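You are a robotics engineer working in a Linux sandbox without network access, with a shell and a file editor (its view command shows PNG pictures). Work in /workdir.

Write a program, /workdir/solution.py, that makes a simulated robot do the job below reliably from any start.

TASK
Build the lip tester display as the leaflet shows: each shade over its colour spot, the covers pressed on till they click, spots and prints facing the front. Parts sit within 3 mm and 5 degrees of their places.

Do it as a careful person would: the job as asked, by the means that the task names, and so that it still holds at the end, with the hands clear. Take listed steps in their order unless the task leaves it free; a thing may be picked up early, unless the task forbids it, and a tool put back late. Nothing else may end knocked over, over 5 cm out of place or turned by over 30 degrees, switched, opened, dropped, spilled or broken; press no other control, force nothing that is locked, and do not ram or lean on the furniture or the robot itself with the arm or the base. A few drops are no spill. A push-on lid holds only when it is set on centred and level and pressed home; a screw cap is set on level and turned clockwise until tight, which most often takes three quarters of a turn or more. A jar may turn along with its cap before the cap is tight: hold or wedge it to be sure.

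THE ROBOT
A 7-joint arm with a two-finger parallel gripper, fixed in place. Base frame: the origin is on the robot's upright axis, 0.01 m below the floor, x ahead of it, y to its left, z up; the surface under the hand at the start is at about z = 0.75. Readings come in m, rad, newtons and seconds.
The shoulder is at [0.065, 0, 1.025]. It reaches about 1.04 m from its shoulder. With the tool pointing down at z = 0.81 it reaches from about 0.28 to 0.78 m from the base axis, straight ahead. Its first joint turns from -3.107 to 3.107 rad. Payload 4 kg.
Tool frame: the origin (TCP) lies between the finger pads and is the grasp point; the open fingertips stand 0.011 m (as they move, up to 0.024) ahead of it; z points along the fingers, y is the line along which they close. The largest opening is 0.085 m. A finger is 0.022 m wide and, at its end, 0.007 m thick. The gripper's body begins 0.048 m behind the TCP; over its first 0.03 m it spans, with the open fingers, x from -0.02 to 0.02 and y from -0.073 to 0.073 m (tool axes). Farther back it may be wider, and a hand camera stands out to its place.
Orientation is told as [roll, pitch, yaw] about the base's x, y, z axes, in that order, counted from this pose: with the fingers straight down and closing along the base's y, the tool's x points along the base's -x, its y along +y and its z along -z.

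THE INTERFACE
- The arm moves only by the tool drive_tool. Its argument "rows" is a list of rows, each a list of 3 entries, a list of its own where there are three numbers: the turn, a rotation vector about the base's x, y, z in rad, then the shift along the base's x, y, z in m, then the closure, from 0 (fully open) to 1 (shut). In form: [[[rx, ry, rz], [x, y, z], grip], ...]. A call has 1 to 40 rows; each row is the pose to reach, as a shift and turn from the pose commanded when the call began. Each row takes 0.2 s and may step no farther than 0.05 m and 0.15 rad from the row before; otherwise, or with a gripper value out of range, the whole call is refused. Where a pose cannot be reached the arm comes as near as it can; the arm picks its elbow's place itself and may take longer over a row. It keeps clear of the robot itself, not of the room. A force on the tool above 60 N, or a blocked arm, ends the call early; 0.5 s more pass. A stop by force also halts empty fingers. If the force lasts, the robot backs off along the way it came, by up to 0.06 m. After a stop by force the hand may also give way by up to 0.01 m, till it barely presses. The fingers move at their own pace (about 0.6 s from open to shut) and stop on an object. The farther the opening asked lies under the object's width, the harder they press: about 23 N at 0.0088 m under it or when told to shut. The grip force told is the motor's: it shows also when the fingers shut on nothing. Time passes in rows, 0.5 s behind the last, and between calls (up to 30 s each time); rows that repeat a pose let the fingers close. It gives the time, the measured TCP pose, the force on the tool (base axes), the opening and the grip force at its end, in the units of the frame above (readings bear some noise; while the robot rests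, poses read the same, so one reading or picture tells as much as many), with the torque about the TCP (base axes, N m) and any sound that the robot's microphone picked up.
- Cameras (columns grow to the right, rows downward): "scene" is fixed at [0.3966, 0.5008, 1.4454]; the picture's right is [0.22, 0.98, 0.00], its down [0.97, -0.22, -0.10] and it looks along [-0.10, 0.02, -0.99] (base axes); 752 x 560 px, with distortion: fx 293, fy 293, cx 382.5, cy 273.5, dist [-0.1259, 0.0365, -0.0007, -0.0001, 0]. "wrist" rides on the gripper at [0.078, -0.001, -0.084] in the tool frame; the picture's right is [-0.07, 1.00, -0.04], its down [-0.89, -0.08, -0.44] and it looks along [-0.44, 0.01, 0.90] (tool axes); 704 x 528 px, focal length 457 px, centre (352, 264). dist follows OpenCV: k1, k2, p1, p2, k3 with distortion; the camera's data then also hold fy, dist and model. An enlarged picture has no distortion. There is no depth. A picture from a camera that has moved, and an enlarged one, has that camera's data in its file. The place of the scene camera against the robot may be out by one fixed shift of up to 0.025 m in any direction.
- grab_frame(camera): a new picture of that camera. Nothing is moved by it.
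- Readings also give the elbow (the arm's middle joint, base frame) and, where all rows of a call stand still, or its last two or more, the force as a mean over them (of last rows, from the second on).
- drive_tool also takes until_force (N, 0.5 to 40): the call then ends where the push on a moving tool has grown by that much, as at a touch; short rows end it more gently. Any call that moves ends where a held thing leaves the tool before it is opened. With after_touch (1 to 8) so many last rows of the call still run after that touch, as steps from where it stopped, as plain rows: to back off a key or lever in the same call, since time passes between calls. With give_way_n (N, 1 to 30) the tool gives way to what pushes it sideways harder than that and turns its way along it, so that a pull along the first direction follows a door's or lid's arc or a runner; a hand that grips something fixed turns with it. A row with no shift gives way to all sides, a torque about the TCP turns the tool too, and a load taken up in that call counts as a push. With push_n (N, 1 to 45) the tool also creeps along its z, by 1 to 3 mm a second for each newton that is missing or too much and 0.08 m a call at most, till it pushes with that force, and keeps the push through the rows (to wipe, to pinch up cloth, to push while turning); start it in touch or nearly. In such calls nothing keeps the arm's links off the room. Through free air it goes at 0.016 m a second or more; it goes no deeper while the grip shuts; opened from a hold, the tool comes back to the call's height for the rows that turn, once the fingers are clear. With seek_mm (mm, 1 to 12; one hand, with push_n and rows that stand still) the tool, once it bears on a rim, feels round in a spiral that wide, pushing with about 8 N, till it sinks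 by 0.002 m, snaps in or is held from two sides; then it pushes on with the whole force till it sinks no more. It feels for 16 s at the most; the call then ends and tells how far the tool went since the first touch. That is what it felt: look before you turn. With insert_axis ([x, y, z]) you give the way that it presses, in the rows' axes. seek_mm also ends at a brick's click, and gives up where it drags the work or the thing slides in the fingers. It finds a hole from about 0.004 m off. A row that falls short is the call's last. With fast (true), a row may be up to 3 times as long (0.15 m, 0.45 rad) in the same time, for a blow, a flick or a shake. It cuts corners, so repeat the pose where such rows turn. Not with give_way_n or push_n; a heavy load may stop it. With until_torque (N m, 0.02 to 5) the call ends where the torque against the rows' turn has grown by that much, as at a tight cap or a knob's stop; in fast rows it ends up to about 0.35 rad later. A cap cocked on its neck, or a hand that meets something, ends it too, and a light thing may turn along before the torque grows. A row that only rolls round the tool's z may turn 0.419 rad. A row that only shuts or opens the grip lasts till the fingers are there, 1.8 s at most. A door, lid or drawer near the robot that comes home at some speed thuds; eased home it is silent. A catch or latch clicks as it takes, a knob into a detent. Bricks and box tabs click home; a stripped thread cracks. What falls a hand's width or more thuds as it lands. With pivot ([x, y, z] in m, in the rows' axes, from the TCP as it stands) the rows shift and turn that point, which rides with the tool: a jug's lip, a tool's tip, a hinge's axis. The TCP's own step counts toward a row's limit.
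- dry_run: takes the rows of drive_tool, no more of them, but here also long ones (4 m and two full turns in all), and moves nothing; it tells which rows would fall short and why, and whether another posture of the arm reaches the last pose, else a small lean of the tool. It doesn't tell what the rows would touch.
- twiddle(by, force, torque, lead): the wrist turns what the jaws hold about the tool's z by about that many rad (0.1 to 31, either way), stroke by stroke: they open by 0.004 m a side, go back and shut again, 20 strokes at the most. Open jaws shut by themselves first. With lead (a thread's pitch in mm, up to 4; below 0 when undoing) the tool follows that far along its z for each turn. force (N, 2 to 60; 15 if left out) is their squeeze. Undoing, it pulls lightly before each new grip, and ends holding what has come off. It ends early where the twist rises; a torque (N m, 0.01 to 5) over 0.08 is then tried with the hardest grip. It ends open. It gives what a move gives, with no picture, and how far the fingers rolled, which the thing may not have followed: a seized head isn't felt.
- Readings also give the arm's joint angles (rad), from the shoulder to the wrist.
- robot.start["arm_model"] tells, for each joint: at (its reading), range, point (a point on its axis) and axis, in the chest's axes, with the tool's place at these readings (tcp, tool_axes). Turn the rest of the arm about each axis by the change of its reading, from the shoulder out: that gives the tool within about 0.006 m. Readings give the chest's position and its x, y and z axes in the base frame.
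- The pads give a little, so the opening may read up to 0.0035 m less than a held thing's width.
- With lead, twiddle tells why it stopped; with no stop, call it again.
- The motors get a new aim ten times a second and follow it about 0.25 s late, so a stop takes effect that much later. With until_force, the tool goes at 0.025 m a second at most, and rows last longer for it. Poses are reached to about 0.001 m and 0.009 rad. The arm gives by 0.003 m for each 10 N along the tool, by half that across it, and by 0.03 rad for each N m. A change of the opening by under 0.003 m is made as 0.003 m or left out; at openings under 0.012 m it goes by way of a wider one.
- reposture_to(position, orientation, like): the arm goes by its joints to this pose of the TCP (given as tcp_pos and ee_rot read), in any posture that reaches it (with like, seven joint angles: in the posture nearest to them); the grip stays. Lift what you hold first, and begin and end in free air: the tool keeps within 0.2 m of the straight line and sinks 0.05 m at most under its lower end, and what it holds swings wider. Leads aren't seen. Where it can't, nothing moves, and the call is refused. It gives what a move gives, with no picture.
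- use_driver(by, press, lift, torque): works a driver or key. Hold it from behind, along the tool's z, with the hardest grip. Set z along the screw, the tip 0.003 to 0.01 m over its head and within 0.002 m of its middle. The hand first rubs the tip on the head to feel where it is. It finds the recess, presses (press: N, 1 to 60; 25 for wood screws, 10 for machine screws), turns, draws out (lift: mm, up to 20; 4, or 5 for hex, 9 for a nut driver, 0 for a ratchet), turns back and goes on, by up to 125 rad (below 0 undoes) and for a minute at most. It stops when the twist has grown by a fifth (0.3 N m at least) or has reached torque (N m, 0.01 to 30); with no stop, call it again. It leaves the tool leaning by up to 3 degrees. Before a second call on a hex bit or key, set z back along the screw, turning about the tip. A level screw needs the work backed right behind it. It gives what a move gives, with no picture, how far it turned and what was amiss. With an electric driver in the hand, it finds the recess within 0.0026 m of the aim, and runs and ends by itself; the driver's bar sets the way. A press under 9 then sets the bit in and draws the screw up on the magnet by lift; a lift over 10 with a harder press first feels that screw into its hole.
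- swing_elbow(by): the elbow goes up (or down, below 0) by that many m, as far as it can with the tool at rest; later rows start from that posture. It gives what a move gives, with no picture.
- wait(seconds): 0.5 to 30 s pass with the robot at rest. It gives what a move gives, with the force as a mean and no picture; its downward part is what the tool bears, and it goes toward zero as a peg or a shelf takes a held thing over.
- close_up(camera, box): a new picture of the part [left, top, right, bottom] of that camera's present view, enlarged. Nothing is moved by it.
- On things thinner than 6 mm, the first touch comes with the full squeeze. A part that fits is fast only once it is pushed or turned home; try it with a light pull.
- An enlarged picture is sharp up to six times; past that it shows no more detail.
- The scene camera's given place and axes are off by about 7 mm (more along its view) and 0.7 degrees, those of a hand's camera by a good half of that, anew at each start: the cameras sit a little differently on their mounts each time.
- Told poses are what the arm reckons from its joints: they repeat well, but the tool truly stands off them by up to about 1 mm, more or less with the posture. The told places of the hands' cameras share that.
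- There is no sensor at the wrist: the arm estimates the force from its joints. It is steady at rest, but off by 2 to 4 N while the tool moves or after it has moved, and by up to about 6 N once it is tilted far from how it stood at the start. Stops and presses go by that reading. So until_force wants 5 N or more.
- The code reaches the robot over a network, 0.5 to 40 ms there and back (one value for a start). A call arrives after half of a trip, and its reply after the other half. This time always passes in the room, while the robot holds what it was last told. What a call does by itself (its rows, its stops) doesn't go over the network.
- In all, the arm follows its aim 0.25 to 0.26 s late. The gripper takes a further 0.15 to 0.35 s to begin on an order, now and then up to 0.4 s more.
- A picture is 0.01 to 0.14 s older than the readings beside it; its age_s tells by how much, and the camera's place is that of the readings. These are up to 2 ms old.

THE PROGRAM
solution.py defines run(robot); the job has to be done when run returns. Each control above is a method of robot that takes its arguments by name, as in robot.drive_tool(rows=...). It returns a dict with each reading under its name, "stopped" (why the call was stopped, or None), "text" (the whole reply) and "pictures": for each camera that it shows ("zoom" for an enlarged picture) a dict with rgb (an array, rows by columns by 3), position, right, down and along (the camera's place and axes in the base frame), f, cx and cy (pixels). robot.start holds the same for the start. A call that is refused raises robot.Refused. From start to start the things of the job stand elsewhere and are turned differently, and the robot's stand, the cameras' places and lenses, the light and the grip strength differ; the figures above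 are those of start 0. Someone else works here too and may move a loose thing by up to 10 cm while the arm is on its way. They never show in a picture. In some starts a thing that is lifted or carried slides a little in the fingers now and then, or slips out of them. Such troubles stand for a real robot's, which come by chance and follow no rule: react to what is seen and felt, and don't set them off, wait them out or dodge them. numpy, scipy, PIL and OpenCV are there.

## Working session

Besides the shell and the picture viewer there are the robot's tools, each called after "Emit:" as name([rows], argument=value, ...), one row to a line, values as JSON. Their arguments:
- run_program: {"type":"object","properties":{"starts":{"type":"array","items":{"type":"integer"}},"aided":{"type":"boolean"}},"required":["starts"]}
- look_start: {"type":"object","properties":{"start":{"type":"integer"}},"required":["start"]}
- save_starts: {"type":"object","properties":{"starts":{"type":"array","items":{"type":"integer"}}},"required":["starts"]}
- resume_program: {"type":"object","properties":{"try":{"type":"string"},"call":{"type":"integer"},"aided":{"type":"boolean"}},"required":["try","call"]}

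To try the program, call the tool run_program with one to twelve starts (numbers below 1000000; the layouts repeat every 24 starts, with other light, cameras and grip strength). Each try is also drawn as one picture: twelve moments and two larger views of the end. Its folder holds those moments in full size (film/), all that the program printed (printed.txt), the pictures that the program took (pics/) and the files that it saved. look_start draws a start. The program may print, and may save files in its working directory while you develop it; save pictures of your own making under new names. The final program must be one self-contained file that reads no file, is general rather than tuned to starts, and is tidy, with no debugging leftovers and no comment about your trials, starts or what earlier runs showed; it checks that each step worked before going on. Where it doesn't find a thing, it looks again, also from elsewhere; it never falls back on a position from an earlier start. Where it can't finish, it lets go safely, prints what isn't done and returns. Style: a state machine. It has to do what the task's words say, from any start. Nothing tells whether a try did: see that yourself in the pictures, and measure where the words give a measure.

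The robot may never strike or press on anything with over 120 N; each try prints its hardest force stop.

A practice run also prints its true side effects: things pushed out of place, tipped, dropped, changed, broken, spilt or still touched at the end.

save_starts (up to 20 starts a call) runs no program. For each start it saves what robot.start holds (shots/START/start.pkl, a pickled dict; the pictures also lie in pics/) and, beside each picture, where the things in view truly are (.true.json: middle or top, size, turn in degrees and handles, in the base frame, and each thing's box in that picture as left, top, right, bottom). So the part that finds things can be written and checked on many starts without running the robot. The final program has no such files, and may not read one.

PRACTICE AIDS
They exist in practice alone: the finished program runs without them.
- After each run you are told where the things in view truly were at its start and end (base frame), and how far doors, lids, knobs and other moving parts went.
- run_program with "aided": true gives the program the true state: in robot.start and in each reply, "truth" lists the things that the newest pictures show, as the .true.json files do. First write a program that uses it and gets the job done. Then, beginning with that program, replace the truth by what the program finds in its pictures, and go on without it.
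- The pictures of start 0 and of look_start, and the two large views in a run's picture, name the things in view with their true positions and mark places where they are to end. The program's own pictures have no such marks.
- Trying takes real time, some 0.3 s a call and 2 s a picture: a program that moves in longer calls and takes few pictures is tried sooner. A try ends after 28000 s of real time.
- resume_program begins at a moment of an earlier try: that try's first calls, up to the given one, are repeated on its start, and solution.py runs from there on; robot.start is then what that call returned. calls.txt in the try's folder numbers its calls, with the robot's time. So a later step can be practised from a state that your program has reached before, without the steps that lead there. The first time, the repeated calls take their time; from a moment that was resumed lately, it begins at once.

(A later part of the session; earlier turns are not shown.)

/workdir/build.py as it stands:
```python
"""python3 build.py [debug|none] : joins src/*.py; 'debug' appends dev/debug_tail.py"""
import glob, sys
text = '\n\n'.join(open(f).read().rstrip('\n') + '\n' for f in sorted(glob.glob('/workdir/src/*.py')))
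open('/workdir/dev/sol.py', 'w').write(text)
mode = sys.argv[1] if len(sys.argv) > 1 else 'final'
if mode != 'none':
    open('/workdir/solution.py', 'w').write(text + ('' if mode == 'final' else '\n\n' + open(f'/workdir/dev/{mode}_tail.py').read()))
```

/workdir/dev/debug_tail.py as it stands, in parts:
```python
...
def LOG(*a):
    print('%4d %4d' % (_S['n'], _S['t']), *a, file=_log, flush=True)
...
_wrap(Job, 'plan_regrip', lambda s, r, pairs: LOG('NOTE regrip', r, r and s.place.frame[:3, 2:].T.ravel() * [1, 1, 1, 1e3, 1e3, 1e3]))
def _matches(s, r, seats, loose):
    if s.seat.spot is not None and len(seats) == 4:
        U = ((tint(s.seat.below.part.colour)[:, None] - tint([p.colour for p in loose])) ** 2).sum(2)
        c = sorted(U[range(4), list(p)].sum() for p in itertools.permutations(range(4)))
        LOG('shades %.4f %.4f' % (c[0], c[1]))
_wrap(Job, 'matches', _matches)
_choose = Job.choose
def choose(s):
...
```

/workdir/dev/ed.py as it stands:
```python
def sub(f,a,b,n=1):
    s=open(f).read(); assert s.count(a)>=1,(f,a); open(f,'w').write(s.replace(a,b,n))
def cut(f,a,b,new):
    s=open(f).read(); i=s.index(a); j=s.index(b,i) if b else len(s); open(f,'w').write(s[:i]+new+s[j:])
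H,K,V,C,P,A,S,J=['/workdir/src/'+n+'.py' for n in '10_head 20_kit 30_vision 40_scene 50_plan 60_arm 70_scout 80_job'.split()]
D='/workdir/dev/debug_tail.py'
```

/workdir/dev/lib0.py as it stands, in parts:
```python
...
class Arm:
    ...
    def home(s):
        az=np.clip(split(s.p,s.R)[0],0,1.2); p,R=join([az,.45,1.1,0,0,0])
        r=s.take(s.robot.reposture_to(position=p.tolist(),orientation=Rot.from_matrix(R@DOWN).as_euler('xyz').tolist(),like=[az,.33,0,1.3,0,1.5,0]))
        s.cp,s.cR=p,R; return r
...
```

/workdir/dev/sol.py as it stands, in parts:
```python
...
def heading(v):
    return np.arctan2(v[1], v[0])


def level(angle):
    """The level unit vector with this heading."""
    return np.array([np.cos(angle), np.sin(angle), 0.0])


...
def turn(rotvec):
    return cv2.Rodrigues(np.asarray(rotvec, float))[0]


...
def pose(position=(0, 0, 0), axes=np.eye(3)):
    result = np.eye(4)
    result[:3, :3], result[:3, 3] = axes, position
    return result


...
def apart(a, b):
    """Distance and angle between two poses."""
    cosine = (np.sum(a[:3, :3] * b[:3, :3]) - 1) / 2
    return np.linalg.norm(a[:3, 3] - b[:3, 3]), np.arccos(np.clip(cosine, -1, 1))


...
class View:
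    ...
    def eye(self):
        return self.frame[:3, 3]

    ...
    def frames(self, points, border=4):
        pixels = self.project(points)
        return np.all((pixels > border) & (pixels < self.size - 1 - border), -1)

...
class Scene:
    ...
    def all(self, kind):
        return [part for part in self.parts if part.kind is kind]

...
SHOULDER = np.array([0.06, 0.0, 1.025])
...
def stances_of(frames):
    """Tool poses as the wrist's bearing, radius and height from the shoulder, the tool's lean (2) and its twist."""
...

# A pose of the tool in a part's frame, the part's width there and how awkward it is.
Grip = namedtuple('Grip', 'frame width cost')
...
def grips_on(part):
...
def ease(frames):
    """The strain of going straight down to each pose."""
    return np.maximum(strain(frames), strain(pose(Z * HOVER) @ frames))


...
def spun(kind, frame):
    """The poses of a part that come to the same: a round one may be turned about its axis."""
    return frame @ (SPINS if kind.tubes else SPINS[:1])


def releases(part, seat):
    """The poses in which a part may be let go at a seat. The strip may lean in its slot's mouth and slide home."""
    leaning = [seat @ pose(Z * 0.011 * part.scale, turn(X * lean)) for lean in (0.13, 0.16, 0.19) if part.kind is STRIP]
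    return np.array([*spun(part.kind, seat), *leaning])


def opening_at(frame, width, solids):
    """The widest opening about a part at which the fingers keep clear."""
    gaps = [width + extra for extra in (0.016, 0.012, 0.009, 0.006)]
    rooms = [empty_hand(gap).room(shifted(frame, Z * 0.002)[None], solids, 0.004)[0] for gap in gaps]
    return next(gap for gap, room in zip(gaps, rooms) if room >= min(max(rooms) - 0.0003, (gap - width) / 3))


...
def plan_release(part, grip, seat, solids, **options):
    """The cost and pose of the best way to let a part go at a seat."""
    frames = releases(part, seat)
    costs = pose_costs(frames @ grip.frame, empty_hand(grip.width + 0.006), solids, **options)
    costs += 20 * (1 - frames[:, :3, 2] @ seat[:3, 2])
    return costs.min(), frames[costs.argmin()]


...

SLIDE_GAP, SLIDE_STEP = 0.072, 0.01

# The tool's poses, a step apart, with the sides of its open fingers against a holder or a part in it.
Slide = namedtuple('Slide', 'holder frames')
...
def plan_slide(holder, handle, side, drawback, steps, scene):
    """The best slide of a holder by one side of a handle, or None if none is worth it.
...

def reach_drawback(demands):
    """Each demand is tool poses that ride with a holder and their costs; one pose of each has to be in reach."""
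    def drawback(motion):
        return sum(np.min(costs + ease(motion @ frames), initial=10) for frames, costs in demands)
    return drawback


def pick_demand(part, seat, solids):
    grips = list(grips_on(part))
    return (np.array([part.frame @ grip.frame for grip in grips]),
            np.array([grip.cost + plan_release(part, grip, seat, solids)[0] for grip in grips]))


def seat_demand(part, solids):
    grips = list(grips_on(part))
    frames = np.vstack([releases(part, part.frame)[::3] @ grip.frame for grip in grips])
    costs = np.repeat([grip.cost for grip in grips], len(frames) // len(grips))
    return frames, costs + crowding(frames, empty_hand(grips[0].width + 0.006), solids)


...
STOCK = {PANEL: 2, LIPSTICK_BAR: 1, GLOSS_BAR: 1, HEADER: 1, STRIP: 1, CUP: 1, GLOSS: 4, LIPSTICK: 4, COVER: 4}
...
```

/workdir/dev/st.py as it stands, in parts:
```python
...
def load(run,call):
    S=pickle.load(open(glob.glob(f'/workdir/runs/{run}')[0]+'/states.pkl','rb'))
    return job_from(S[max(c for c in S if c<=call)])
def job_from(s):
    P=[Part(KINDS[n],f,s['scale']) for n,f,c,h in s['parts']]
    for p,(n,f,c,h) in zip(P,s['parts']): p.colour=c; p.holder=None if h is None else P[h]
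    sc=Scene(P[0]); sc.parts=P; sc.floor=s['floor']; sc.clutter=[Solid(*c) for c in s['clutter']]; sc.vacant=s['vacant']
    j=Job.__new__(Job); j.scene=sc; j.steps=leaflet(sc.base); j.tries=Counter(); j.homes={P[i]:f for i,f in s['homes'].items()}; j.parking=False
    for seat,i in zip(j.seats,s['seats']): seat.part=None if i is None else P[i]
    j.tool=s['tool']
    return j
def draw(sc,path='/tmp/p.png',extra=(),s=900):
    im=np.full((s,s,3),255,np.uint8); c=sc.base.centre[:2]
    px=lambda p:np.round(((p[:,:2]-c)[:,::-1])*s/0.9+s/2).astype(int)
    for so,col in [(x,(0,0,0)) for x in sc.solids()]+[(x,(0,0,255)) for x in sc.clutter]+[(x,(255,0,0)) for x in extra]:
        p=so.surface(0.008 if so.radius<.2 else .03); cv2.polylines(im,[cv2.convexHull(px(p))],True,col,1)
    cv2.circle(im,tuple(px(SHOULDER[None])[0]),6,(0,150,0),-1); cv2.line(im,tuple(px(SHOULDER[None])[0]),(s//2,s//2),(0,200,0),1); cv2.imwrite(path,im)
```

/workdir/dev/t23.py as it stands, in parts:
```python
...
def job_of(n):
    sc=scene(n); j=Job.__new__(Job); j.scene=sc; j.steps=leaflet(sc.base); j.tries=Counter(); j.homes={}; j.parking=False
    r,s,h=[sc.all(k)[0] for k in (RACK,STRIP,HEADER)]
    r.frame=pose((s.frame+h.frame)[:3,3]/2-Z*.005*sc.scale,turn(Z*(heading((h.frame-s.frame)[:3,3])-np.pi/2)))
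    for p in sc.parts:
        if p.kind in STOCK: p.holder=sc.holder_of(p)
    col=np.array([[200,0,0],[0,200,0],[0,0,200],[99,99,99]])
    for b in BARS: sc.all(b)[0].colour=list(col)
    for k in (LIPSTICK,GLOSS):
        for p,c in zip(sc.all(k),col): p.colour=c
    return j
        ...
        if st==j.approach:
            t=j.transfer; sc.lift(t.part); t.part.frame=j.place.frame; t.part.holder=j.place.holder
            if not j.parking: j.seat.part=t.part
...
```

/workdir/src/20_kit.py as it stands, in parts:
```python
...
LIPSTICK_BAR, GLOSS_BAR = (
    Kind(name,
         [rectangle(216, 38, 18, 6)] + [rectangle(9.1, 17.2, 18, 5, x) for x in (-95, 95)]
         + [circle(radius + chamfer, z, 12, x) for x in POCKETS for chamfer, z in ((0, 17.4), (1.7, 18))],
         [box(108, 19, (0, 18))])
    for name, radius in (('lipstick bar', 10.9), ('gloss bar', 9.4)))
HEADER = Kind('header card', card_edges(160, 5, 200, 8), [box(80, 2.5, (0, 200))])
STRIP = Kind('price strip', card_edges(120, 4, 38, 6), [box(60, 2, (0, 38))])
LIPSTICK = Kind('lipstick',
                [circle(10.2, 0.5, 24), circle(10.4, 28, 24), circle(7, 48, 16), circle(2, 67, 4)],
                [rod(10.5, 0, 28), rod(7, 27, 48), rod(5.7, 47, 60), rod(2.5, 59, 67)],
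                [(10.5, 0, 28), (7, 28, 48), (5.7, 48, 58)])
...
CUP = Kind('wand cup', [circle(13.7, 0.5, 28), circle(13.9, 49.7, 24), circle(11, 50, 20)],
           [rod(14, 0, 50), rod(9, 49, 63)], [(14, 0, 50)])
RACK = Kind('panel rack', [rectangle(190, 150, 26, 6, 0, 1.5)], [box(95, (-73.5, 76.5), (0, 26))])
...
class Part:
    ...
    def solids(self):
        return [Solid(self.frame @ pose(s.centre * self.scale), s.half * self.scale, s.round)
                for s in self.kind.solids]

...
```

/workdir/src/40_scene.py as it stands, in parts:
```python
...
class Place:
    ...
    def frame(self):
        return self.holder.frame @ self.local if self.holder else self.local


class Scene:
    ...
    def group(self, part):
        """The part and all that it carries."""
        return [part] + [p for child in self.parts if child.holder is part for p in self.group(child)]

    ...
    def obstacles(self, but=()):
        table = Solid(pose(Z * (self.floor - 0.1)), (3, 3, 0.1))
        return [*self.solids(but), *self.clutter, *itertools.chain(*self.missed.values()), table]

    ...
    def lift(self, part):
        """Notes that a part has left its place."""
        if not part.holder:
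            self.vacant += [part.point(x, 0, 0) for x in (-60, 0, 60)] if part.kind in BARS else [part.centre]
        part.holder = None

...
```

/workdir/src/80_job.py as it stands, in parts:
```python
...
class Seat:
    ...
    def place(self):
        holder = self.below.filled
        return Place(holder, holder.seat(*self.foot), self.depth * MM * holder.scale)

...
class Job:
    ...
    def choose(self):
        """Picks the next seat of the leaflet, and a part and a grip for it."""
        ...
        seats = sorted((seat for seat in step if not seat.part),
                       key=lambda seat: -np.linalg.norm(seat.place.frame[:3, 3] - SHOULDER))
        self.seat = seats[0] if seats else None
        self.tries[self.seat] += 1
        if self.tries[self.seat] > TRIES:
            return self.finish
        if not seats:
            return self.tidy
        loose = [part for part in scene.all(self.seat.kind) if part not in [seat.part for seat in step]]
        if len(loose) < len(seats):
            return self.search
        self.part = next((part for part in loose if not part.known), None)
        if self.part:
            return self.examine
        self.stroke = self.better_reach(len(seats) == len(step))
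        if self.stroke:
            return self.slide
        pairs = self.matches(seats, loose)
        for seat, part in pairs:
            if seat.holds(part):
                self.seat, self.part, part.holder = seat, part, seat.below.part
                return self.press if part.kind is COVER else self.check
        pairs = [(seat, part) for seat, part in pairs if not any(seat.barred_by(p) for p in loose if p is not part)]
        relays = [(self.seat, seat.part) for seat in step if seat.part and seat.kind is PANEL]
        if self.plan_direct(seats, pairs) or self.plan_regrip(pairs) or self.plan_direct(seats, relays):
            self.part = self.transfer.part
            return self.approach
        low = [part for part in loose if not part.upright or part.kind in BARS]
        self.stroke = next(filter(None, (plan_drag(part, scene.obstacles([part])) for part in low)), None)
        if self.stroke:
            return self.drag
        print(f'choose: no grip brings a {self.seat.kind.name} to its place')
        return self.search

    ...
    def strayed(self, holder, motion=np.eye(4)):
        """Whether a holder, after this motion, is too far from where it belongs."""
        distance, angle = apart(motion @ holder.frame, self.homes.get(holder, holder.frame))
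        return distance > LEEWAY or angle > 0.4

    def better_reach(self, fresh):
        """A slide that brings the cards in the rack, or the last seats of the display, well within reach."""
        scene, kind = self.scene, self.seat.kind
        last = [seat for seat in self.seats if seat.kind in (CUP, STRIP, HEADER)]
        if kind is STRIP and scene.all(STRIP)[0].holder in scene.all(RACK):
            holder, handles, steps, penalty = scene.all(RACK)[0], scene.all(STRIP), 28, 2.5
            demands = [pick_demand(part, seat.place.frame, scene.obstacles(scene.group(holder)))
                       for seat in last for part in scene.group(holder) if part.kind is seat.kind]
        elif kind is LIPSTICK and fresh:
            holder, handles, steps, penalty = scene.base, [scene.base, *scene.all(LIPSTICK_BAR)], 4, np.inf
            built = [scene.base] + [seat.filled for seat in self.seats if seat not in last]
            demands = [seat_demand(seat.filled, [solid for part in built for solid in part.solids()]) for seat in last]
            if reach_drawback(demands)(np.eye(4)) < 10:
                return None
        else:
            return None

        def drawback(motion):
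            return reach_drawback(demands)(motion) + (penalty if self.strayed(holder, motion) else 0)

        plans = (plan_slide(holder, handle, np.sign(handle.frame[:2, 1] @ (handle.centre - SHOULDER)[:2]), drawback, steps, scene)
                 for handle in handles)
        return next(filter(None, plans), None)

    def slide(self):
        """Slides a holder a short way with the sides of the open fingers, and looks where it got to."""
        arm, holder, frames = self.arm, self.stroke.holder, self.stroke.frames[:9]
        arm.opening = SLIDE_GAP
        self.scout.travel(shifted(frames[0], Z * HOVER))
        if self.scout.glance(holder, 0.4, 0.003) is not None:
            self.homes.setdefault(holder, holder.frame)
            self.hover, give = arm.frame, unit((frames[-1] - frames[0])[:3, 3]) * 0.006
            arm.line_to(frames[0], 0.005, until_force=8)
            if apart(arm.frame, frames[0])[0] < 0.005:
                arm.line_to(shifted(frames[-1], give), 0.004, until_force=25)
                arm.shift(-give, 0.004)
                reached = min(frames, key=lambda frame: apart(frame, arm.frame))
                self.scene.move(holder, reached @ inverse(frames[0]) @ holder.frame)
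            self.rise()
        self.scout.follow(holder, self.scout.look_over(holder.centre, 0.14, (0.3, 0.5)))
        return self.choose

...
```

```bash
cd /workdir/dev && export OMP_NUM_THREADS=1 && cat ../resume.py && python3 - <<'E'
from ed import *
cut(J,"    def better_reach(","    def slide(",'''    def plan_nearer(self, holder, handles, demands, steps, penalty):
        """Plans a slide of a holder toward the arm, if that makes the demands easier to meet."""
        def drawback(motion):
            return reach_drawback(demands, motion) + (penalty if self.strayed(holder, motion) else 0)

        sides = [np.sign(handle.frame[:2, 1] @ (handle.centre - SHOULDER)[:2]) for handle in handles]
        plans = (plan_slide(holder, handle, side, drawback, steps, self.scene) for handle, side in zip(handles, sides))
        self.stroke = next(filter(None, plans), None)
        return self.stroke

    def plan_rack_pull(self):
        """Plans a slide that brings the cards in the rack well within reach."""
        scene, rack = self.scene, self.scene.all(RACK)[0]
        demands = [pick_demand(part, seat.place.frame, scene.obstacles(scene.group(rack)))
                   for seat in self.seats for part in scene.group(rack) if part.kind is seat.kind]
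        return self.plan_nearer(rack, [part for part in scene.group(rack) if part.kind is STRIP], demands, 28, 2.5)

    def plan_base_pull(self, penalty):
        """Plans a slide of the base, if one of its last seats would be out of reach."""
        scene, last = self.scene, [seat for seat in self.seats if seat.kind in (CUP, STRIP, HEADER) and not seat.part]
        built = [scene.base] + [seat.filled for seat in self.seats if seat not in last]
        demands = [seat_demand(seat.filled, [solid for part in built for solid in part.solids()]) for seat in last]
        return (reach_drawback(demands, np.eye(4)) >= HOPELESS
                and self.plan_nearer(scene.base, [scene.base, *scene.all(LIPSTICK_BAR)], demands, 4, penalty))

''')
sub(J,'''        self.stroke = self.better_reach(len(seats) == len(step))
        if self.stroke:
            return self.slide
''','''        if kind is STRIP and self.plan_rack_pull() or kind is LIPSTICK and seats == step and self.plan_base_pull(np.inf):
            return self.slide
''')
sub(J,"seats == step","len(seats) == 4")
sub(J,'''        loose = [part for part in scene.all(self.seat.kind) if''','''        kind = self.seat.kind
        loose = [part for part in scene.all(kind) if''')
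sub(J,'''        low = [part for part in loose''','''        if kind in (CUP, STRIP, HEADER) and self.plan_base_pull(5):
            return self.slide
        low = [part for part in loose''')
sub(J,"a {self.seat.kind.name} to its place","a {kind.name} to its place")
cut(P,"def reach_drawback(","def pick_demand",'''def reach_drawback(demands, motion):
    """Each demand is tool poses that ride with a holder and their costs; one pose of each has to be in reach."""
    return sum(np.min(costs + ease(motion @ frames), initial=HOPELESS) for frames, costs in demands)


''')
sub(P,"SLIDE_GAP, SLIDE_STEP = 0.072, 0.01\n","SLIDE_GAP, SLIDE_STEP = 0.072, 0.01\nHOPELESS = 10\n")
sub('/workdir/dev/st.py',"p.colour=c;","p.colour=c; p.known=True;")
cut(D,"def _matches(","_choose = ",'''_pair = pair_shades
def pair_shades(a, b):
    r = _pair(a, b)
    if len(a) == 4: LOG('NOTE' * int(r[1] < .5), 'clear %.2f' % r[1])
    return r
_white = whiteness
def whiteness(*a):
    r = _white(*a); LOG('NOTE' * int(abs(r) < .15), 'white %.2f' % r); return r
''')
E
cd .. && python3 build.py debug && cd dev && python3 - <<'E'
from st import *
j=load('027_start19',552); sc=j.scene
print(apart(sc.base.frame,j.homes[sc.base]))
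st=j.choose(); print(st.__name__)
seat=j.seat; cup=sc.all(CUP)[0]
if st==j.slide: F=j.stroke.frames; print(len(F), apart(F[-1]@inverse(F[0])@sc.base.frame,j.homes[sc.base]))
fr,c=seat_demand(seat.filled,sc.obstacles([cup])); e=ease(fr); i=np.argsort(c+np.minimum(e,50))[:3]; print(c[i],e[i],stances_of(fr[i]), np.isfinite(c).sum())
draw(sc,s=700)
E
```

```text
"""python3 resume.py RUN CALL [experiment.py] : builds a solution.py that restores the state saved at that call"""
import sys,subprocess,pickle,glob
subprocess.run(['python3','/workdir/build.py','debug'])
d=glob.glob('/workdir/runs/'+sys.argv[1])[0]; S=pickle.load(open(d+'/states.pkl','rb')); call=max(c for c in S if c<=int(sys.argv[2]))
print('resume',d.split('/')[-1],call)
open('/workdir/solution.py','a').write(f'''
def restored(robot):
    s = pickle.loads({pickle.dumps(S[call])!r})
    robot = _Robot(robot); _S['n'] = {call}; robot.start = robot.wait(seconds=0.5)
    j = Job(robot); kinds = {{k.name: k for k in globals().values() if isinstance(k, Kind)}}
    P = [Part(kinds[n], f, s['scale']) for n, f, c, h in s['parts']]
    for p, (n, f, c, h) in zip(P, s['parts']): p.colour = c; p.holder = None if h is None else P[h]
    sc = Scene(P[0]); sc.parts = P; sc.floor = s['floor']; sc.clutter = [Solid(*c) for c in s['clutter']]; sc.vacant = s['vacant']
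    j.scene = j.scout.scene = sc; j.steps = leaflet(sc.base); j.homes = {{P[i]: f for i, f in s['homes'].items()}}
    for seat, i in zip(j.seats, s['seats']): seat.part = None if i is None else P[i]
    j.scout.mount[:] = s['mount']; j.arm.opening = s['opening']
    return j
def experiment(j):
    def survey(): return j.choose
    j.survey = survey; j.run()
def run(robot):
    try: experiment(restored(robot))
    except Exception: LOG(traceback.format_exc()); print(traceback.format_exc()[-600:])
    _verdict(robot)
'''+(open(sys.argv[3]).read() if len(sys.argv)>3 else ''))
(np.float64(0.03193544216072002), np.float64(0.04138157599444681))
choose: no grip brings a wand cup to its place
search
[0.019 0.138 0.217] [inf inf inf] [[ 0.912  0.752  0.075 -0.     0.    -0.45 ]
 [ 0.896  0.778  0.075  0.037  0.079 -0.435]
 [ 0.912  0.752  0.081 -0.     0.    -0.45 ]] 36
```

View /tmp/p.png

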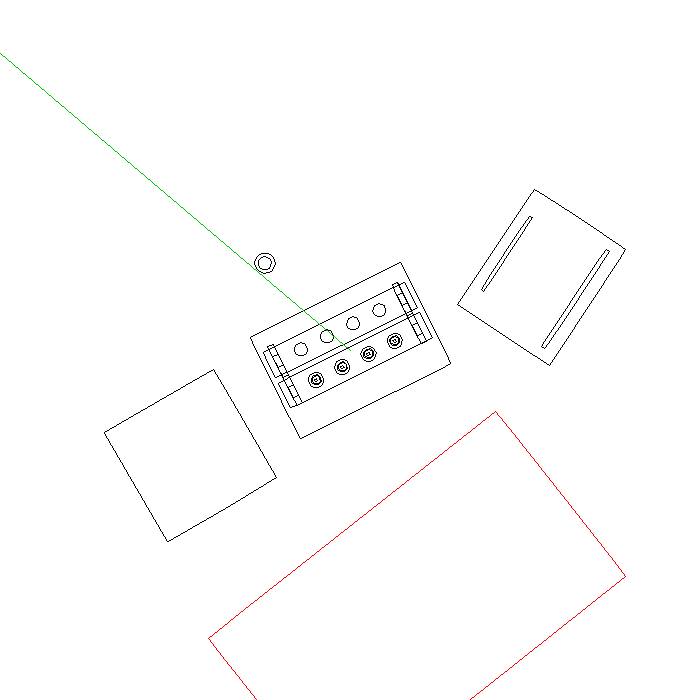

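```bash
cd /workdir/dev && export OMP_NUM_THREADS=1 && python3 - <<'E'
from ed import *
cut(P,"def releases(","def opening_at",'''def releases(part, seat):
    """The poses in which a part may be let go at a seat. Some may lean in their opening's mouth and slide home."""
    leaning = [seat @ pose(Z * 0.011 * part.scale, turn(lean)) for lean in LEANS.get(part.kind, ())]
    return np.vstack([spun(part.kind, frame) for frame in (seat, *leaning)])


''')
sub(P,"# A pose of the tool in a part's frame","LEANS = {STRIP: (X * 0.13, X * 0.16, X * 0.19), CUP: (Y * 0.13, Y * -0.13)}\n\n# A pose of the tool in a part's frame")
sub(P,"}\n\nLEANS","}\nLEANS")
sub(P,"costs += 20 * (1 - frames[:, :3, 2] @ seat[:3, 2])","costs += 3 * np.linalg.norm(frames[:, :3, 2] - seat[:3, 2], axis=1)")
sub(P,"releases(part, part.frame)[::3] @","releases(part, part.frame) @")
sub(P,'''def seat_demand(part, solids):
    grips = list(grips_on(part))
''','''def seat_demand(part, solids):
    grips = [grip for grip in grips_on(part) if grip.cost < 2.5]
''')
sub(J,"reach_drawback(demands, np.eye(4)) >= HOPELESS","reach_drawback(demands, pose(0.012 * level(heading(scene.base.centre)))) >= HOPELESS")
sub('/workdir/resume.py',"p.colour = c;","p.colour = c; p.known = True;")
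sub('/workdir/dev/t23.py',"        if p.kind in STOCK: p.holder","        p.known=True\n        if p.kind in STOCK: p.holder")
sub('/workdir/dev/t23.py',"sc.lift(t.part);","sc.lift(t.part); [setattr(x,'part',None) for x in j.seats if x.part is t.part];")
E
cd .. && python3 build.py debug && cd dev && (timeout 570 python3 t23.py 19 0 1 2 3 4 5 6 7 8 9 10 > /tmp/a.txt & timeout 570 python3 t23.py 11 12 13 14 15 16 17 18 20 21 22 23 > /tmp/b.txt; wait; cat /tmp/a.txt /tmp/b.txt)
```

```text
19 panel* 1.0/32 [base 4 t17->40,0°] d cup 1.6/5 [rack 28 t17->79,5°] [rack 21 t17->159,5°] [rack 11 t17->235,5°] [rack 23 t11->158,0°] [rack 16 t17->79,0°] [rack 8 t11->0,0°] t55
0 [rack 4 t17->39,5°] strip 1.7/0 t28
1 [rack 21 t11->79,0°] [rack 13 t11->159,0°] [rack 5 t11->209,0°] [rack 21 t0->130,0°] [rack 13 t5->50,0°] [rack 5 t5->0,0°] t40
2 [rack 4 t17->39,5°] t32
3 cover 1.6/64 cover 1.8/75 t30
4 panel 2.3/16 cover 2.4/75 [rack 4 t17->39,5°]  card 1.7/32 t26
5 [rack 21 t17->79,0°] [rack 13 t11->159,0°] [rack 16 t5->80,0°] [rack 8 t5->1,0°] t32
6 cover 2.2/75 [rack 19 t17->79,11°] [rack 12 t17->159,16°] [rack 3 t17->189,20°] [rack 19 t11->109,15°] [rack 11 t6->29,4°] t39
7 cover 3.0/64 [rack 4 t17->39,5°]  card 1.8/16 t37
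8 cover 2.5/56 cover* 2.3/64 [rack 4 t17->39,5°]  card 1.8/24 t47
9 cover 1.6/64 [rack 4 t11->39,2°] t31
10 [rack 4 t17->39,5°] t23
11 t28
12 panel 1.6/32 [rack 18 t11->80,0°] [rack 10 t11->159,0°] [rack 16 t5->80,0°] [rack 8 t5->1,0°] t36
13 [rack 4 t17->39,2°] t27
14 t26
15 cover* 0.5/90 t32
16 cover 1.7/75 cover 2.4/75 [rack 4 t17->40,0°] t33
17 [rack 4 t5->39,0°] t29
18 t25
20 t23
21 panel* 2.2/32 [rack 4 t17->39,5°]  card 2.0/32 t24
22 cover 2.0/48 t26
23 t21
```

```bash
cd /workdir && python3 resume.py 027_start19 552
```

```text
resume 027_start19 552
```

Emit:
resume_program(try="027_start19", call=552, aided=true)

```text
start 19: the program ran to its end; ended at 1097 s after 117 calls; force stops 0; side effects: none; picture: runs/028_start19/film.png
truly, at the start (base frame, m): display base middle [0.523, 0.542, 0.745], turned 114.0 degrees; stepped side panel middle [0.415, 0.78, 0.779], turned -123.0 degrees; stepped side panel middle [0.395, 0.75, 0.779], turned 57.0 degrees; lipstick bar middle [0.254, 0.56, 0.742], turned -39.0 degrees; gloss bar middle [0.309, 0.678, 0.742], turned -49.0 degrees; header card middle [0.434, 0.809, 0.832], turned 147.0 degrees; price strip middle [0.376, 0.721, 0.756], turned -33.0 degrees; matt lipstick middle [0.34, 0.434, 0.765], turned 15.0 degrees; matt lipstick middle [0.459, 0.201, 0.765], turned 147.0 degrees; matt lipstick middle [0.544, 0.189, 0.765], turned 29.0 degrees; matt lipstick middle [0.403, 0.318, 0.765], turned -159.0 degrees; sealed lip gloss middle [0.652, 0.393, 0.777], turned -96.0 degrees; sealed lip gloss middle [0.692, 0.325, 0.777], turned -172.0 degrees; sealed lip gloss middle [0.672, 0.359, 0.777], turned -174.0 degrees; sealed lip gloss middle [0.711, 0.291, 0.777], turned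 0.0 degrees; wand cup middle [0.388, 0.41, 0.763], turned 60.0 degrees
truly, at the end (base frame, m): display base middle [0.5, 0.52, 0.745], turned 117.0 degrees; stepped side panel middle [0.532, 0.436, 0.782], turned 117.0 degrees; stepped side panel middle [0.452, 0.596, 0.782], turned 117.0 degrees; lipstick bar middle [0.512, 0.527, 0.783], turned 117.0 degrees; gloss bar middle [0.474, 0.507, 0.821], turned 116.0 degrees; header card middle [0.444, 0.492, 0.835], turned 117.0 degrees; price strip middle [0.568, 0.512, 0.759], turned 117.0 degrees; matt lipstick middle [0.538, 0.477, 0.811], turned 10.0 degrees; matt lipstick middle [0.521, 0.511, 0.811], turned 173.0 degrees; matt lipstick middle [0.505, 0.544, 0.811], turned 58.0 degrees; matt lipstick middle [0.487, 0.578, 0.811], turned -161.0 degrees; sealed lip gloss middle [0.465, 0.524, 0.855], turned -86.0 degrees; sealed lip gloss middle [0.482, 0.491, 0.855], turned -116.0 degrees; sealed lip gloss middle [0.499, 0.457, 0.855], turned -118.0 degrees; sealed lip gloss middle [0.449, 0.557, 0.855], turned 69.0 degrees; wand cup middle [0.521, 0.595, 0.77], turned 40.0 degrees
The display is built.
```

```bash
cd /workdir && python3 dev/sum.py runs/028*; grep -E "CHOOSE|down" runs/028*/log.txt | cut -c1-150; python3 build.py debug
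```

```text
028_start19 |U1.8/5 slid@563[0.5, -0.4, -0.8]t7 {@579 slide panel rack 25 from home [77.5 6.2]} {@589 slide panel rack 19 from home [155.1 6.5]} {@599 slide panel rack 11 from home [232.7 6.6]} |S1.4/16 |H {@643 slide panel rack 23 from home [150.7 6.9]} {@653 slide panel rack 15 from home [68.6 6.8]} {@663 follow panel rack [5.1 0.3]} {@663 slide panel rack 7 from home [1.5 2.5]} {@668 VERDICT all within 2.2 mm}
 554  854 CHOOSE wand cup (62, -55, 8)  cost 1.8 width 26 tilt 5 [ 1.2  0.  62.3] lean 7
 566  877    down [0.2 0.2 1.1] F [-1.8, 1.2, -1.3] q [ 0.9  1.2  0.2  0.5 -0.3  1.3 -0.3]
 599  950 CHOOSE price strip (-40, -61.5, 8)  cost 1.4 width 4 tilt 16 [-41.4   0.   48.8] lean 0
 611  985    down [0.1 0.4 0. ] F [-1.0, 0.7, 0.7] q [ 0.6  1.2 -0.1  0.7 -0.2  1.2 -1.7]
 614  989 CHOOSE header card (0, 67, 8)  cost 0.4 width 5 tilt 10 [ -2.5   0.  185.3] lean 0
 626 1012    down [-0.3  0.4 -0.9] F [-1.7, 1.2, 0.1] q [ 0.6  0.8 -0.5  1.1  0.2  1.2  1. ]
```

Emit:
run_program(starts=[59,60,61,62,63,64,65], aided=true)

```text
start 59: the program ran to its end; ended at 534 s after 307 calls; force stops 0; side effects: none; picture: runs/029_start59/film.png
truly, at the start (base frame, m): display base middle [0.326, 0.475, 0.754], turned -36.0 degrees; stepped side panel middle [0.171, 0.692, 0.794], turned -131.0 degrees; stepped side panel middle [0.143, 0.661, 0.794], turned -131.0 degrees; lipstick bar middle [0.016, 0.55, 0.751], turned 136.0 degrees; gloss bar middle [0.204, 0.312, 0.751], turned 149.0 degrees; header card middle [0.197, 0.722, 0.854], turned 139.0 degrees; price strip middle [0.117, 0.631, 0.767], turned -41.0 degrees; matt lipstick middle [0.438, 0.188, 0.777], turned -106.0 degrees; matt lipstick middle [0.143, 0.462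, 0.777], turned 102.0 degrees; matt lipstick middle [0.366, 0.249, 0.777], turned 167.0 degrees; matt lipstick middle [0.398, 0.21, 0.777], turned 153.0 degrees; sealed lip gloss middle [0.532, 0.357, 0.791], turned -74.0 degrees; sealed lip gloss middle [0.497, 0.387, 0.791], turned 174.0 degrees; sealed lip gloss middle [0.6, 0.298, 0.791], turned -123.0 degrees; sealed lip gloss middle [0.566, 0.328, 0.791], turned 30.0 degrees; wand cup middle [0.314, 0.309, 0.775], turned 167.0 degrees
truly, at the end (base frame, m): display base middle [0.326, 0.475, 0.754], turned -36.0 degrees; stepped side panel middle [0.415, 0.423, 0.797], turned -36.0 degrees; stepped side panel middle [0.249, 0.544, 0.797], turned -36.0 degrees; lipstick bar middle [0.316, 0.462, 0.798], turned -36.0 degrees; gloss bar middle [0.346, 0.502, 0.841], turned -36.0 degrees; header card middle [0.197, 0.722, 0.854], turned 139.0 degrees; price strip middle [0.117, 0.631, 0.767], turned -41.0 degrees; matt lipstick middle [0.264, 0.5, 0.83], turned -67.0 degrees; matt lipstick middle [0.299, 0.475, 0.83], turned 97.0 degrees; matt lipstick middle [0.333, 0.449, 0.83], turned -108.0 degrees; matt lipstick middle [0.398, 0.21, 0.777], turned 153.0 degrees; sealed lip gloss middle [0.532, 0.357, 0.791], turned -74.0 degrees; sealed lip gloss middle [0.497, 0.387, 0.791], turned 174.0 degrees; sealed lip gloss middle [0.6, 0.298, 0.791], turned -123.0 degrees; sealed lip gloss middle [0.566, 0.328, 0.791], turned 30.0 degrees; wand cup middle [0.314, 0.309, 0.775], turned 167.0 degrees
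insert: the lipstick does not go into its place
insert: the lipstick does not go into its place
insert: the lipstick does not go into its place
insert: the lipstick does not go into its place
insert: the lipstick does not go into its place
insert: the lipstick does not go into its place
carry: the lipstick cannot be set down as it is held
carry: the lipstick cannot be set down as it is held
insert: the lipstick does not go into its place
insert: the lipstick does not go into its place
insert: the lipstick does not go into its place
insert: the lipstick does not go into its place
Not done: 1 x lipstick, 4 x lip gloss, 4 x cover, 1 x wand cup, 1 x price strip, 1 x header card

start 60: the program ran to its end; ended at 486 s after 300 calls; force stops 0; side effects: none; picture: runs/029_start60/film.png
truly, at the start (base frame, m): display base middle [0.377, 0.404, 0.742], turned 73.0 degrees; stepped side panel middle [0.31, 0.725, 0.781], turned -124.0 degrees; stepped side panel middle [0.288, 0.691, 0.781], turned 56.0 degrees; lipstick bar middle [0.148, 0.547, 0.739], turned -43.0 degrees; gloss bar middle [0.21, 0.589, 0.739], turned -52.0 degrees; header card middle [0.331, 0.757, 0.839], turned 146.0 degrees; price strip middle [0.266, 0.659, 0.755], turned -34.0 degrees; matt lipstick middle [0.465, 0.142, 0.765], turned 93.0 degrees; matt lipstick middle [0.518, 0.604, 0.765], turned 92.0 degrees; matt lipstick middle [0.419, 0.188, 0.765], turned -101.0 degrees; matt lipstick middle [0.596, 0.125, 0.765], turned -19.0 degrees; sealed lip gloss middle [0.67, 0.271, 0.778], turned 70.0 degrees; sealed lip gloss middle [0.624, 0.345, 0.778], turned 84.0 degrees; sealed lip gloss middle [0.694, 0.235, 0.778], turned -167.0 degrees; sealed lip gloss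 middle [0.647, 0.308, 0.778], turned 162.0 degrees; wand cup middle [0.533, 0.107, 0.763], turned 159.0 degrees
truly, at the end (base frame, m): display base middle [0.377, 0.404, 0.742], turned 73.0 degrees; stepped side panel middle [0.338, 0.313, 0.784], turned 73.0 degrees; stepped side panel middle [0.396, 0.501, 0.784], turned 73.0 degrees; lipstick bar middle [0.408, 0.452, 0.788], turned 73.0 degrees; gloss bar middle [0.21, 0.589, 0.739], turned -52.0 degrees; header card middle [0.331, 0.757, 0.839], turned 146.0 degrees; price strip middle [0.266, 0.659, 0.755], turned -34.0 degrees; matt lipstick middle [0.465, 0.142, 0.765], turned 93.0 degrees; matt lipstick middle [0.518, 0.604, 0.765], turned 92.0 degrees; matt lipstick middle [0.419, 0.188, 0.765], turned -101.0 degrees; matt lipstick middle [0.596, 0.125, 0.765], turned -19.0 degrees; sealed lip gloss middle [0.67, 0.271, 0.778], turned 70.0 degrees; sealed lip gloss middle [0.624, 0.345, 0.778], turned 84.0 degrees; sealed lip gloss middle [0.694, 0.235, 0.778], turned -167.0 degrees; sealed lip gloss middle [0.647, 0.308, 0.778], turned 162.0 degrees; wand cup middle [0.533, 0.107, 0.763], turned 159.0 degrees
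check: the lipstick bar does not sit in its place
choose: no grip brings a lipstick bar to its place
choose: no grip brings a lipstick bar to its place
choose: no grip brings a lipstick bar to its place
choose: no grip brings a lipstick bar to its place
Not done: 1 x lipstick bar, 1 x gloss bar, 4 x lipstick, 4 x lip gloss, 4 x cover, 1 x wand cup, 1 x price strip, 1 x header card

start 61: the program ran to its end; ended at 993 s after 591 calls; force stops 0; side effects: none; picture: runs/029_start61/film.png
truly, at the start (base frame, m): display base middle [0.52, 0.384, 0.753], turned 39.0 degrees; stepped side panel middle [0.447, 0.603, 0.791], turned -154.0 degrees; stepped side panel middle [0.411, 0.586, 0.791], turned -154.0 degrees; lipstick bar middle [0.223, 0.401, 0.75], turned -51.0 degrees; gloss bar middle [0.286, 0.498, 0.75], turned -62.0 degrees; header card middle [0.481, 0.62, 0.848], turned 116.0 degrees; price strip middle [0.377, 0.569, 0.765], turned -64.0 degrees; matt lipstick middle [0.657, 0.316, 0.775], turned -118.0 degrees; matt lipstick middle [0.501, -0.018, 0.775], turned 165.0 degrees; matt lipstick middle [0.713, 0.205, 0.775], turned 46.0 degrees; matt lipstick middle [0.479, 0.195, 0.775], turned -10.0 degrees; sealed lip gloss middle [0.589, 0.166, 0.787], turned 25.0 degrees; sealed lip gloss middle [0.621, 0.137, 0.787], turned 114.0 degrees; sealed lip gloss middle [0.684, 0.079, 0.787], turned -180.0 degrees; sealed lip gloss middle [0.652, 0.108, 0.787], turned 8.0 degrees; wand cup middle [0.381, 0.234, 0.773], turned -45.0 degrees
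truly, at the end (base frame, m): display base middle [0.52, 0.384, 0.753], turned 39.0 degrees; stepped side panel middle [0.439, 0.331, 0.794], turned 39.0 degrees; stepped side panel middle [0.59, 0.453, 0.794], turned 39.0 degrees; lipstick bar middle [0.53, 0.373, 0.795], turned 39.0 degrees; gloss bar middle [0.501, 0.409, 0.835], turned 39.0 degrees; header card middle [0.481, 0.62, 0.848], turned 116.0 degrees; price strip middle [0.377, 0.569, 0.765], turned -64.0 degrees; matt lipstick middle [0.483, 0.335, 0.825], turned -48.0 degrees; matt lipstick middle [0.514, 0.361, 0.825], turned -97.0 degrees; matt lipstick middle [0.547, 0.386, 0.825], turned 129.0 degrees; sealed lip gloss middle [0.453, 0.371, 0.873], turned 39.0 degrees; sealed lip gloss middle [0.485, 0.396, 0.873], turned 138.0 degrees; sealed lip gloss middle [0.517, 0.422, 0.873], turned -147.0 degrees; sealed lip gloss middle [0.548, 0.447, 0.873], turned 33.0 degrees; wand cup middle [0.381, 0.234, 0.773], turned -45.0 degrees; lipstick cover middle [0.558, 0.017, 0.779], turned -25.0 degrees
Not done: 4 x cover, 1 x wand cup, 1 x price strip, 1 x header card

start 62: the program ran to its end; ended at 823 s after 478 calls; force stops 0; side effects: none; picture: runs/029_start62/film.png
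truly, at the start (base frame, m): display base middle [0.262, 0.483, 0.755], turned -53.0 degrees; stepped side panel middle [0.097, 0.706, 0.792], turned -155.0 degrees; stepped side panel middle [0.062, 0.689, 0.792], turned 25.0 degrees; lipstick bar middle [-0.062, 0.532, 0.752], turned -48.0 degrees; gloss bar middle [0.032, 0.542, 0.752], turned -47.0 degrees; header card middle [0.131, 0.722, 0.849], turned 115.0 degrees; price strip middle [0.028, 0.673, 0.767], turned -65.0 degrees; matt lipstick middle [0.316, 0.192, 0.777], turned -143.0 degrees; matt lipstick middle [0.367, 0.554, 0.777], turned 121.0 degrees; matt lipstick middle [0.456, 0.539, 0.777], turned -68.0 degrees; matt lipstick middle [0.27, 0.665, 0.777], turned -2.0 degrees; sealed lip gloss middle [0.518, 0.353, 0.789], turned -174.0 degrees; sealed lip gloss middle [0.554, 0.332, 0.789], turned -98.0 degrees; sealed lip gloss middle [0.481, 0.375, 0.789], turned -102.0 degrees; sealed lip gloss middle [0.445, 0.397, 0.789], turned 124.0 degrees; wand cup middle [0.183, 0.361, 0.775], turned -162.0 degrees
truly, at the end (base frame, m): display base middle [0.262, 0.484, 0.755], turned -53.0 degrees; stepped side panel middle [0.328, 0.413, 0.795], turned -54.0 degrees; stepped side panel middle [0.213, 0.567, 0.795], turned -53.0 degrees; lipstick bar middle [0.251, 0.476, 0.796], turned -53.0 degrees; gloss bar middle [0.288, 0.503, 0.837], turned -53.0 degrees; header card middle [0.316, 0.523, 0.852], turned -54.0 degrees; price strip middle [0.189, 0.48, 0.77], turned -53.0 degrees; matt lipstick middle [0.215, 0.525, 0.826], turned -121.0 degrees; matt lipstick middle [0.239, 0.493, 0.826], turned 128.0 degrees; matt lipstick middle [0.263, 0.46, 0.826], turned -43.0 degrees; matt lipstick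 middle [0.287, 0.427, 0.826], turned -9.0 degrees; sealed lip gloss middle [0.252, 0.551, 0.874], turned -121.0 degrees; sealed lip gloss middle [0.276, 0.52, 0.874], turned -47.0 degrees; sealed lip gloss middle [0.3, 0.487, 0.874], turned -39.0 degrees; sealed lip gloss middle [0.324, 0.455, 0.874], turned 157.0 degrees; wand cup middle [0.255, 0.4, 0.783], turned -39.0 degrees
The display is built.

start 63: the program ran to its end; ended at 998 s after 598 calls; force stops 0; side effects: none; picture: runs/029_start63/film.png
truly, at the start (base frame, m): display base middle [0.503, 0.274, 0.758], turned 93.0 degrees; stepped side panel middle [0.391, 0.533, 0.795], turned -169.0 degrees; stepped side panel middle [0.352, 0.525, 0.795], turned 11.0 degrees; lipstick bar middle [0.213, 0.325, 0.755], turned -50.0 degrees; gloss bar middle [0.25, 0.398, 0.755], turned -53.0 degrees; header card middle [0.428, 0.54, 0.852], turned 101.0 degrees; price strip middle [0.315, 0.519, 0.77], turned -79.0 degrees; matt lipstick middle [0.733, 0.031, 0.78], turned -17.0 degrees; matt lipstick middle [0.687, 0.205, 0.78], turned 43.0 degrees; matt lipstick middle [0.484, -0.105, 0.78], turned 38.0 degrees; matt lipstick middle [0.409, -0.029, 0.78], turned 116.0 degrees; sealed lip gloss middle [0.662, 0.1, 0.792], turned -115.0 degrees; sealed lip gloss middle [0.693, 0.02, 0.792], turned 25.0 degrees; sealed lip gloss middle [0.678, 0.06, 0.792], turned 45.0 degrees; sealed lip gloss middle [0.647, 0.14, 0.792], turned 166.0 degrees; wand cup middle [0.392, 0.117, 0.778], turned -5.0 degrees
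truly, at the end (base frame, m): display base middle [0.503, 0.274, 0.758], turned 93.0 degrees; stepped side panel middle [0.497, 0.177, 0.798], turned 93.0 degrees; stepped side panel middle [0.488, 0.37, 0.798], turned 93.0 degrees; lipstick bar middle [0.518, 0.275, 0.8], turned 93.0 degrees; gloss bar middle [0.471, 0.273, 0.84], turned 93.0 degrees; header card middle [0.428, 0.54, 0.852], turned 101.0 degrees; price strip middle [0.315, 0.519, 0.77], turned -79.0 degrees; matt lipstick middle [0.522, 0.215, 0.83], turned -2.0 degrees; matt lipstick middle [0.52, 0.255, 0.83], turned 42.0 degrees; matt lipstick middle [0.518, 0.296, 0.83], turned 26.0 degrees; matt lipstick middle [0.516, 0.337, 0.83], turned 135.0 degrees; sealed lip gloss middle [0.475, 0.212, 0.878], turned -72.0 degrees; sealed lip gloss middle [0.472, 0.253, 0.878], turned 73.0 degrees; sealed lip gloss middle [0.47, 0.294, 0.878], turned 106.0 degrees; sealed lip gloss middle [0.467, 0.334, 0.878], turned -151.0 degrees; wand cup middle [0.392, 0.117, 0.778], turned -5.0 degrees
choose: the spots cannot be seen
Not done: 4 x cover, 1 x wand cup, 1 x price strip, 1 x header card

start 64: the program ran to its end; ended at 845 s after 483 calls; force stops 0; side effects: none; picture: runs/029_start64/film.png
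truly, at the start (base frame, m): display base middle [0.247, 0.454, 0.759], turned 36.0 degrees; stepped side panel middle [0.182, 0.746, 0.794], turned -138.0 degrees; stepped side panel middle [0.154, 0.722, 0.794], turned -138.0 degrees; lipstick bar middle [-0.022, 0.489, 0.757], turned -45.0 degrees; gloss bar middle [0.029, 0.651, 0.757], turned -37.0 degrees; header card middle [0.208, 0.769, 0.847], turned 132.0 degrees; price strip middle [0.129, 0.699, 0.771], turned -48.0 degrees; matt lipstick middle [0.59, 0.338, 0.78], turned 46.0 degrees; matt lipstick middle [0.613, 0.41, 0.78], turned -85.0 degrees; matt lipstick middle [0.407, 0.579, 0.78], turned -19.0 degrees; matt lipstick middle [0.295, 0.236, 0.78], turned -119.0 degrees; sealed lip gloss middle [0.515, 0.291, 0.791], turned -22.0 degrees; sealed lip gloss middle [0.445, 0.387, 0.791], turned 73.0 degrees; sealed lip gloss middle [0.492, 0.323, 0.791], turned 160.0 degrees; sealed lip gloss middle [0.469, 0.355, 0.791], turned -48.0 degrees; wand cup middle [0.22, 0.236, 0.778], turned -46.0 degrees
truly, at the end (base frame, m): display base middle [0.247, 0.454, 0.759], turned 36.0 degrees; stepped side panel middle [0.169, 0.409, 0.797], turned 36.0 degrees; stepped side panel middle [0.313, 0.515, 0.797], turned 36.0 degrees; lipstick bar middle [0.254, 0.444, 0.798], turned 36.0 degrees; gloss bar middle [0.229, 0.479, 0.835], turned 36.0 degrees; header card middle [0.21, 0.504, 0.85], turned 36.0 degrees; price strip middle [0.25, 0.385, 0.774], turned 36.0 degrees; matt lipstick middle [0.209, 0.41, 0.826], turned 113.0 degrees; matt lipstick middle [0.239, 0.432, 0.826], turned -22.0 degrees; matt lipstick middle [0.269, 0.455, 0.826], turned 20.0 degrees; matt lipstick middle [0.299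, 0.477, 0.826], turned -52.0 degrees; sealed lip gloss middle [0.184, 0.446, 0.87], turned 14.0 degrees; sealed lip gloss middle [0.214, 0.468, 0.87], turned 93.0 degrees; sealed lip gloss middle [0.245, 0.49, 0.87], turned 150.0 degrees; sealed lip gloss middle [0.275, 0.511, 0.87], turned -62.0 degrees; wand cup middle [0.324, 0.448, 0.785], turned -160.0 degrees
The display is built.

start 65: the program ran to its end; ended at 836 s after 499 calls; force stops 0; side effects: none; picture: runs/029_start65/film.png
truly, at the start (base frame, m): display base middle [0.294, 0.554, 0.746], turned -129.0 degrees; stepped side panel middle [0.148, 0.727, 0.781], turned -154.0 degrees; stepped side panel middle [0.115, 0.711, 0.781], turned 26.0 degrees; lipstick bar middle [0.078, 0.462, 0.743], turned 130.0 degrees; gloss bar middle [0.033, 0.606, 0.743], turned -40.0 degrees; header card middle [0.179, 0.743, 0.833], turned 116.0 degrees; price strip middle [0.083, 0.696, 0.757], turned -64.0 degrees; matt lipstick middle [0.215, 0.412, 0.766], turned -161.0 degrees; matt lipstick middle [0.305, 0.354, 0.766], turned -76.0 degrees; matt lipstick middle [0.565, 0.468, 0.766], turned -19.0 degrees; matt lipstick middle [0.306, 0.299, 0.766], turned 45.0 degrees; sealed lip gloss middle [0.577, 0.343, 0.778], turned -10.0 degrees; sealed lip gloss middle [0.526, 0.404, 0.778], turned -45.0 degrees; sealed lip gloss middle [0.501, 0.434, 0.778], turned 177.0 degrees; sealed lip gloss middle [0.552, 0.373, 0.778], turned -162.0 degrees; wand cup middle [0.386, 0.218, 0.764], turned -17.0 degrees
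truly, at the end (base frame, m): display base middle [0.294, 0.554, 0.746], turned -129.0 degrees; stepped side panel middle [0.358, 0.618, 0.784], turned -129.0 degrees; stepped side panel middle [0.245, 0.479, 0.784], turned -129.0 degrees; lipstick bar middle [0.283, 0.564, 0.784], turned -129.0 degrees; gloss bar middle [0.317, 0.536, 0.822], turned -129.0 degrees; header card middle [0.343, 0.515, 0.836], turned -129.0 degrees; price strip middle [0.274, 0.619, 0.76], turned -129.0 degrees; matt lipstick middle [0.319, 0.608, 0.812], turned -109.0 degrees; matt lipstick middle [0.295, 0.579, 0.812], turned -143.0 degrees; matt lipstick middle [0.271, 0.55, 0.812], turned -73.0 degrees; matt lipstick middle [0.248, 0.52, 0.812], turned 171.0 degrees; sealed lip gloss middle [0.353, 0.581, 0.857], turned 67.0 degrees; sealed lip gloss middle [0.33, 0.551, 0.857], turned 21.0 degrees; sealed lip gloss middle [0.306, 0.522, 0.857], turned -166.0 degrees; sealed lip gloss middle [0.282, 0.493, 0.857], turned -127.0 degrees; wand cup middle [0.218, 0.542, 0.772], turned 97.0 degrees
The display is built.
```

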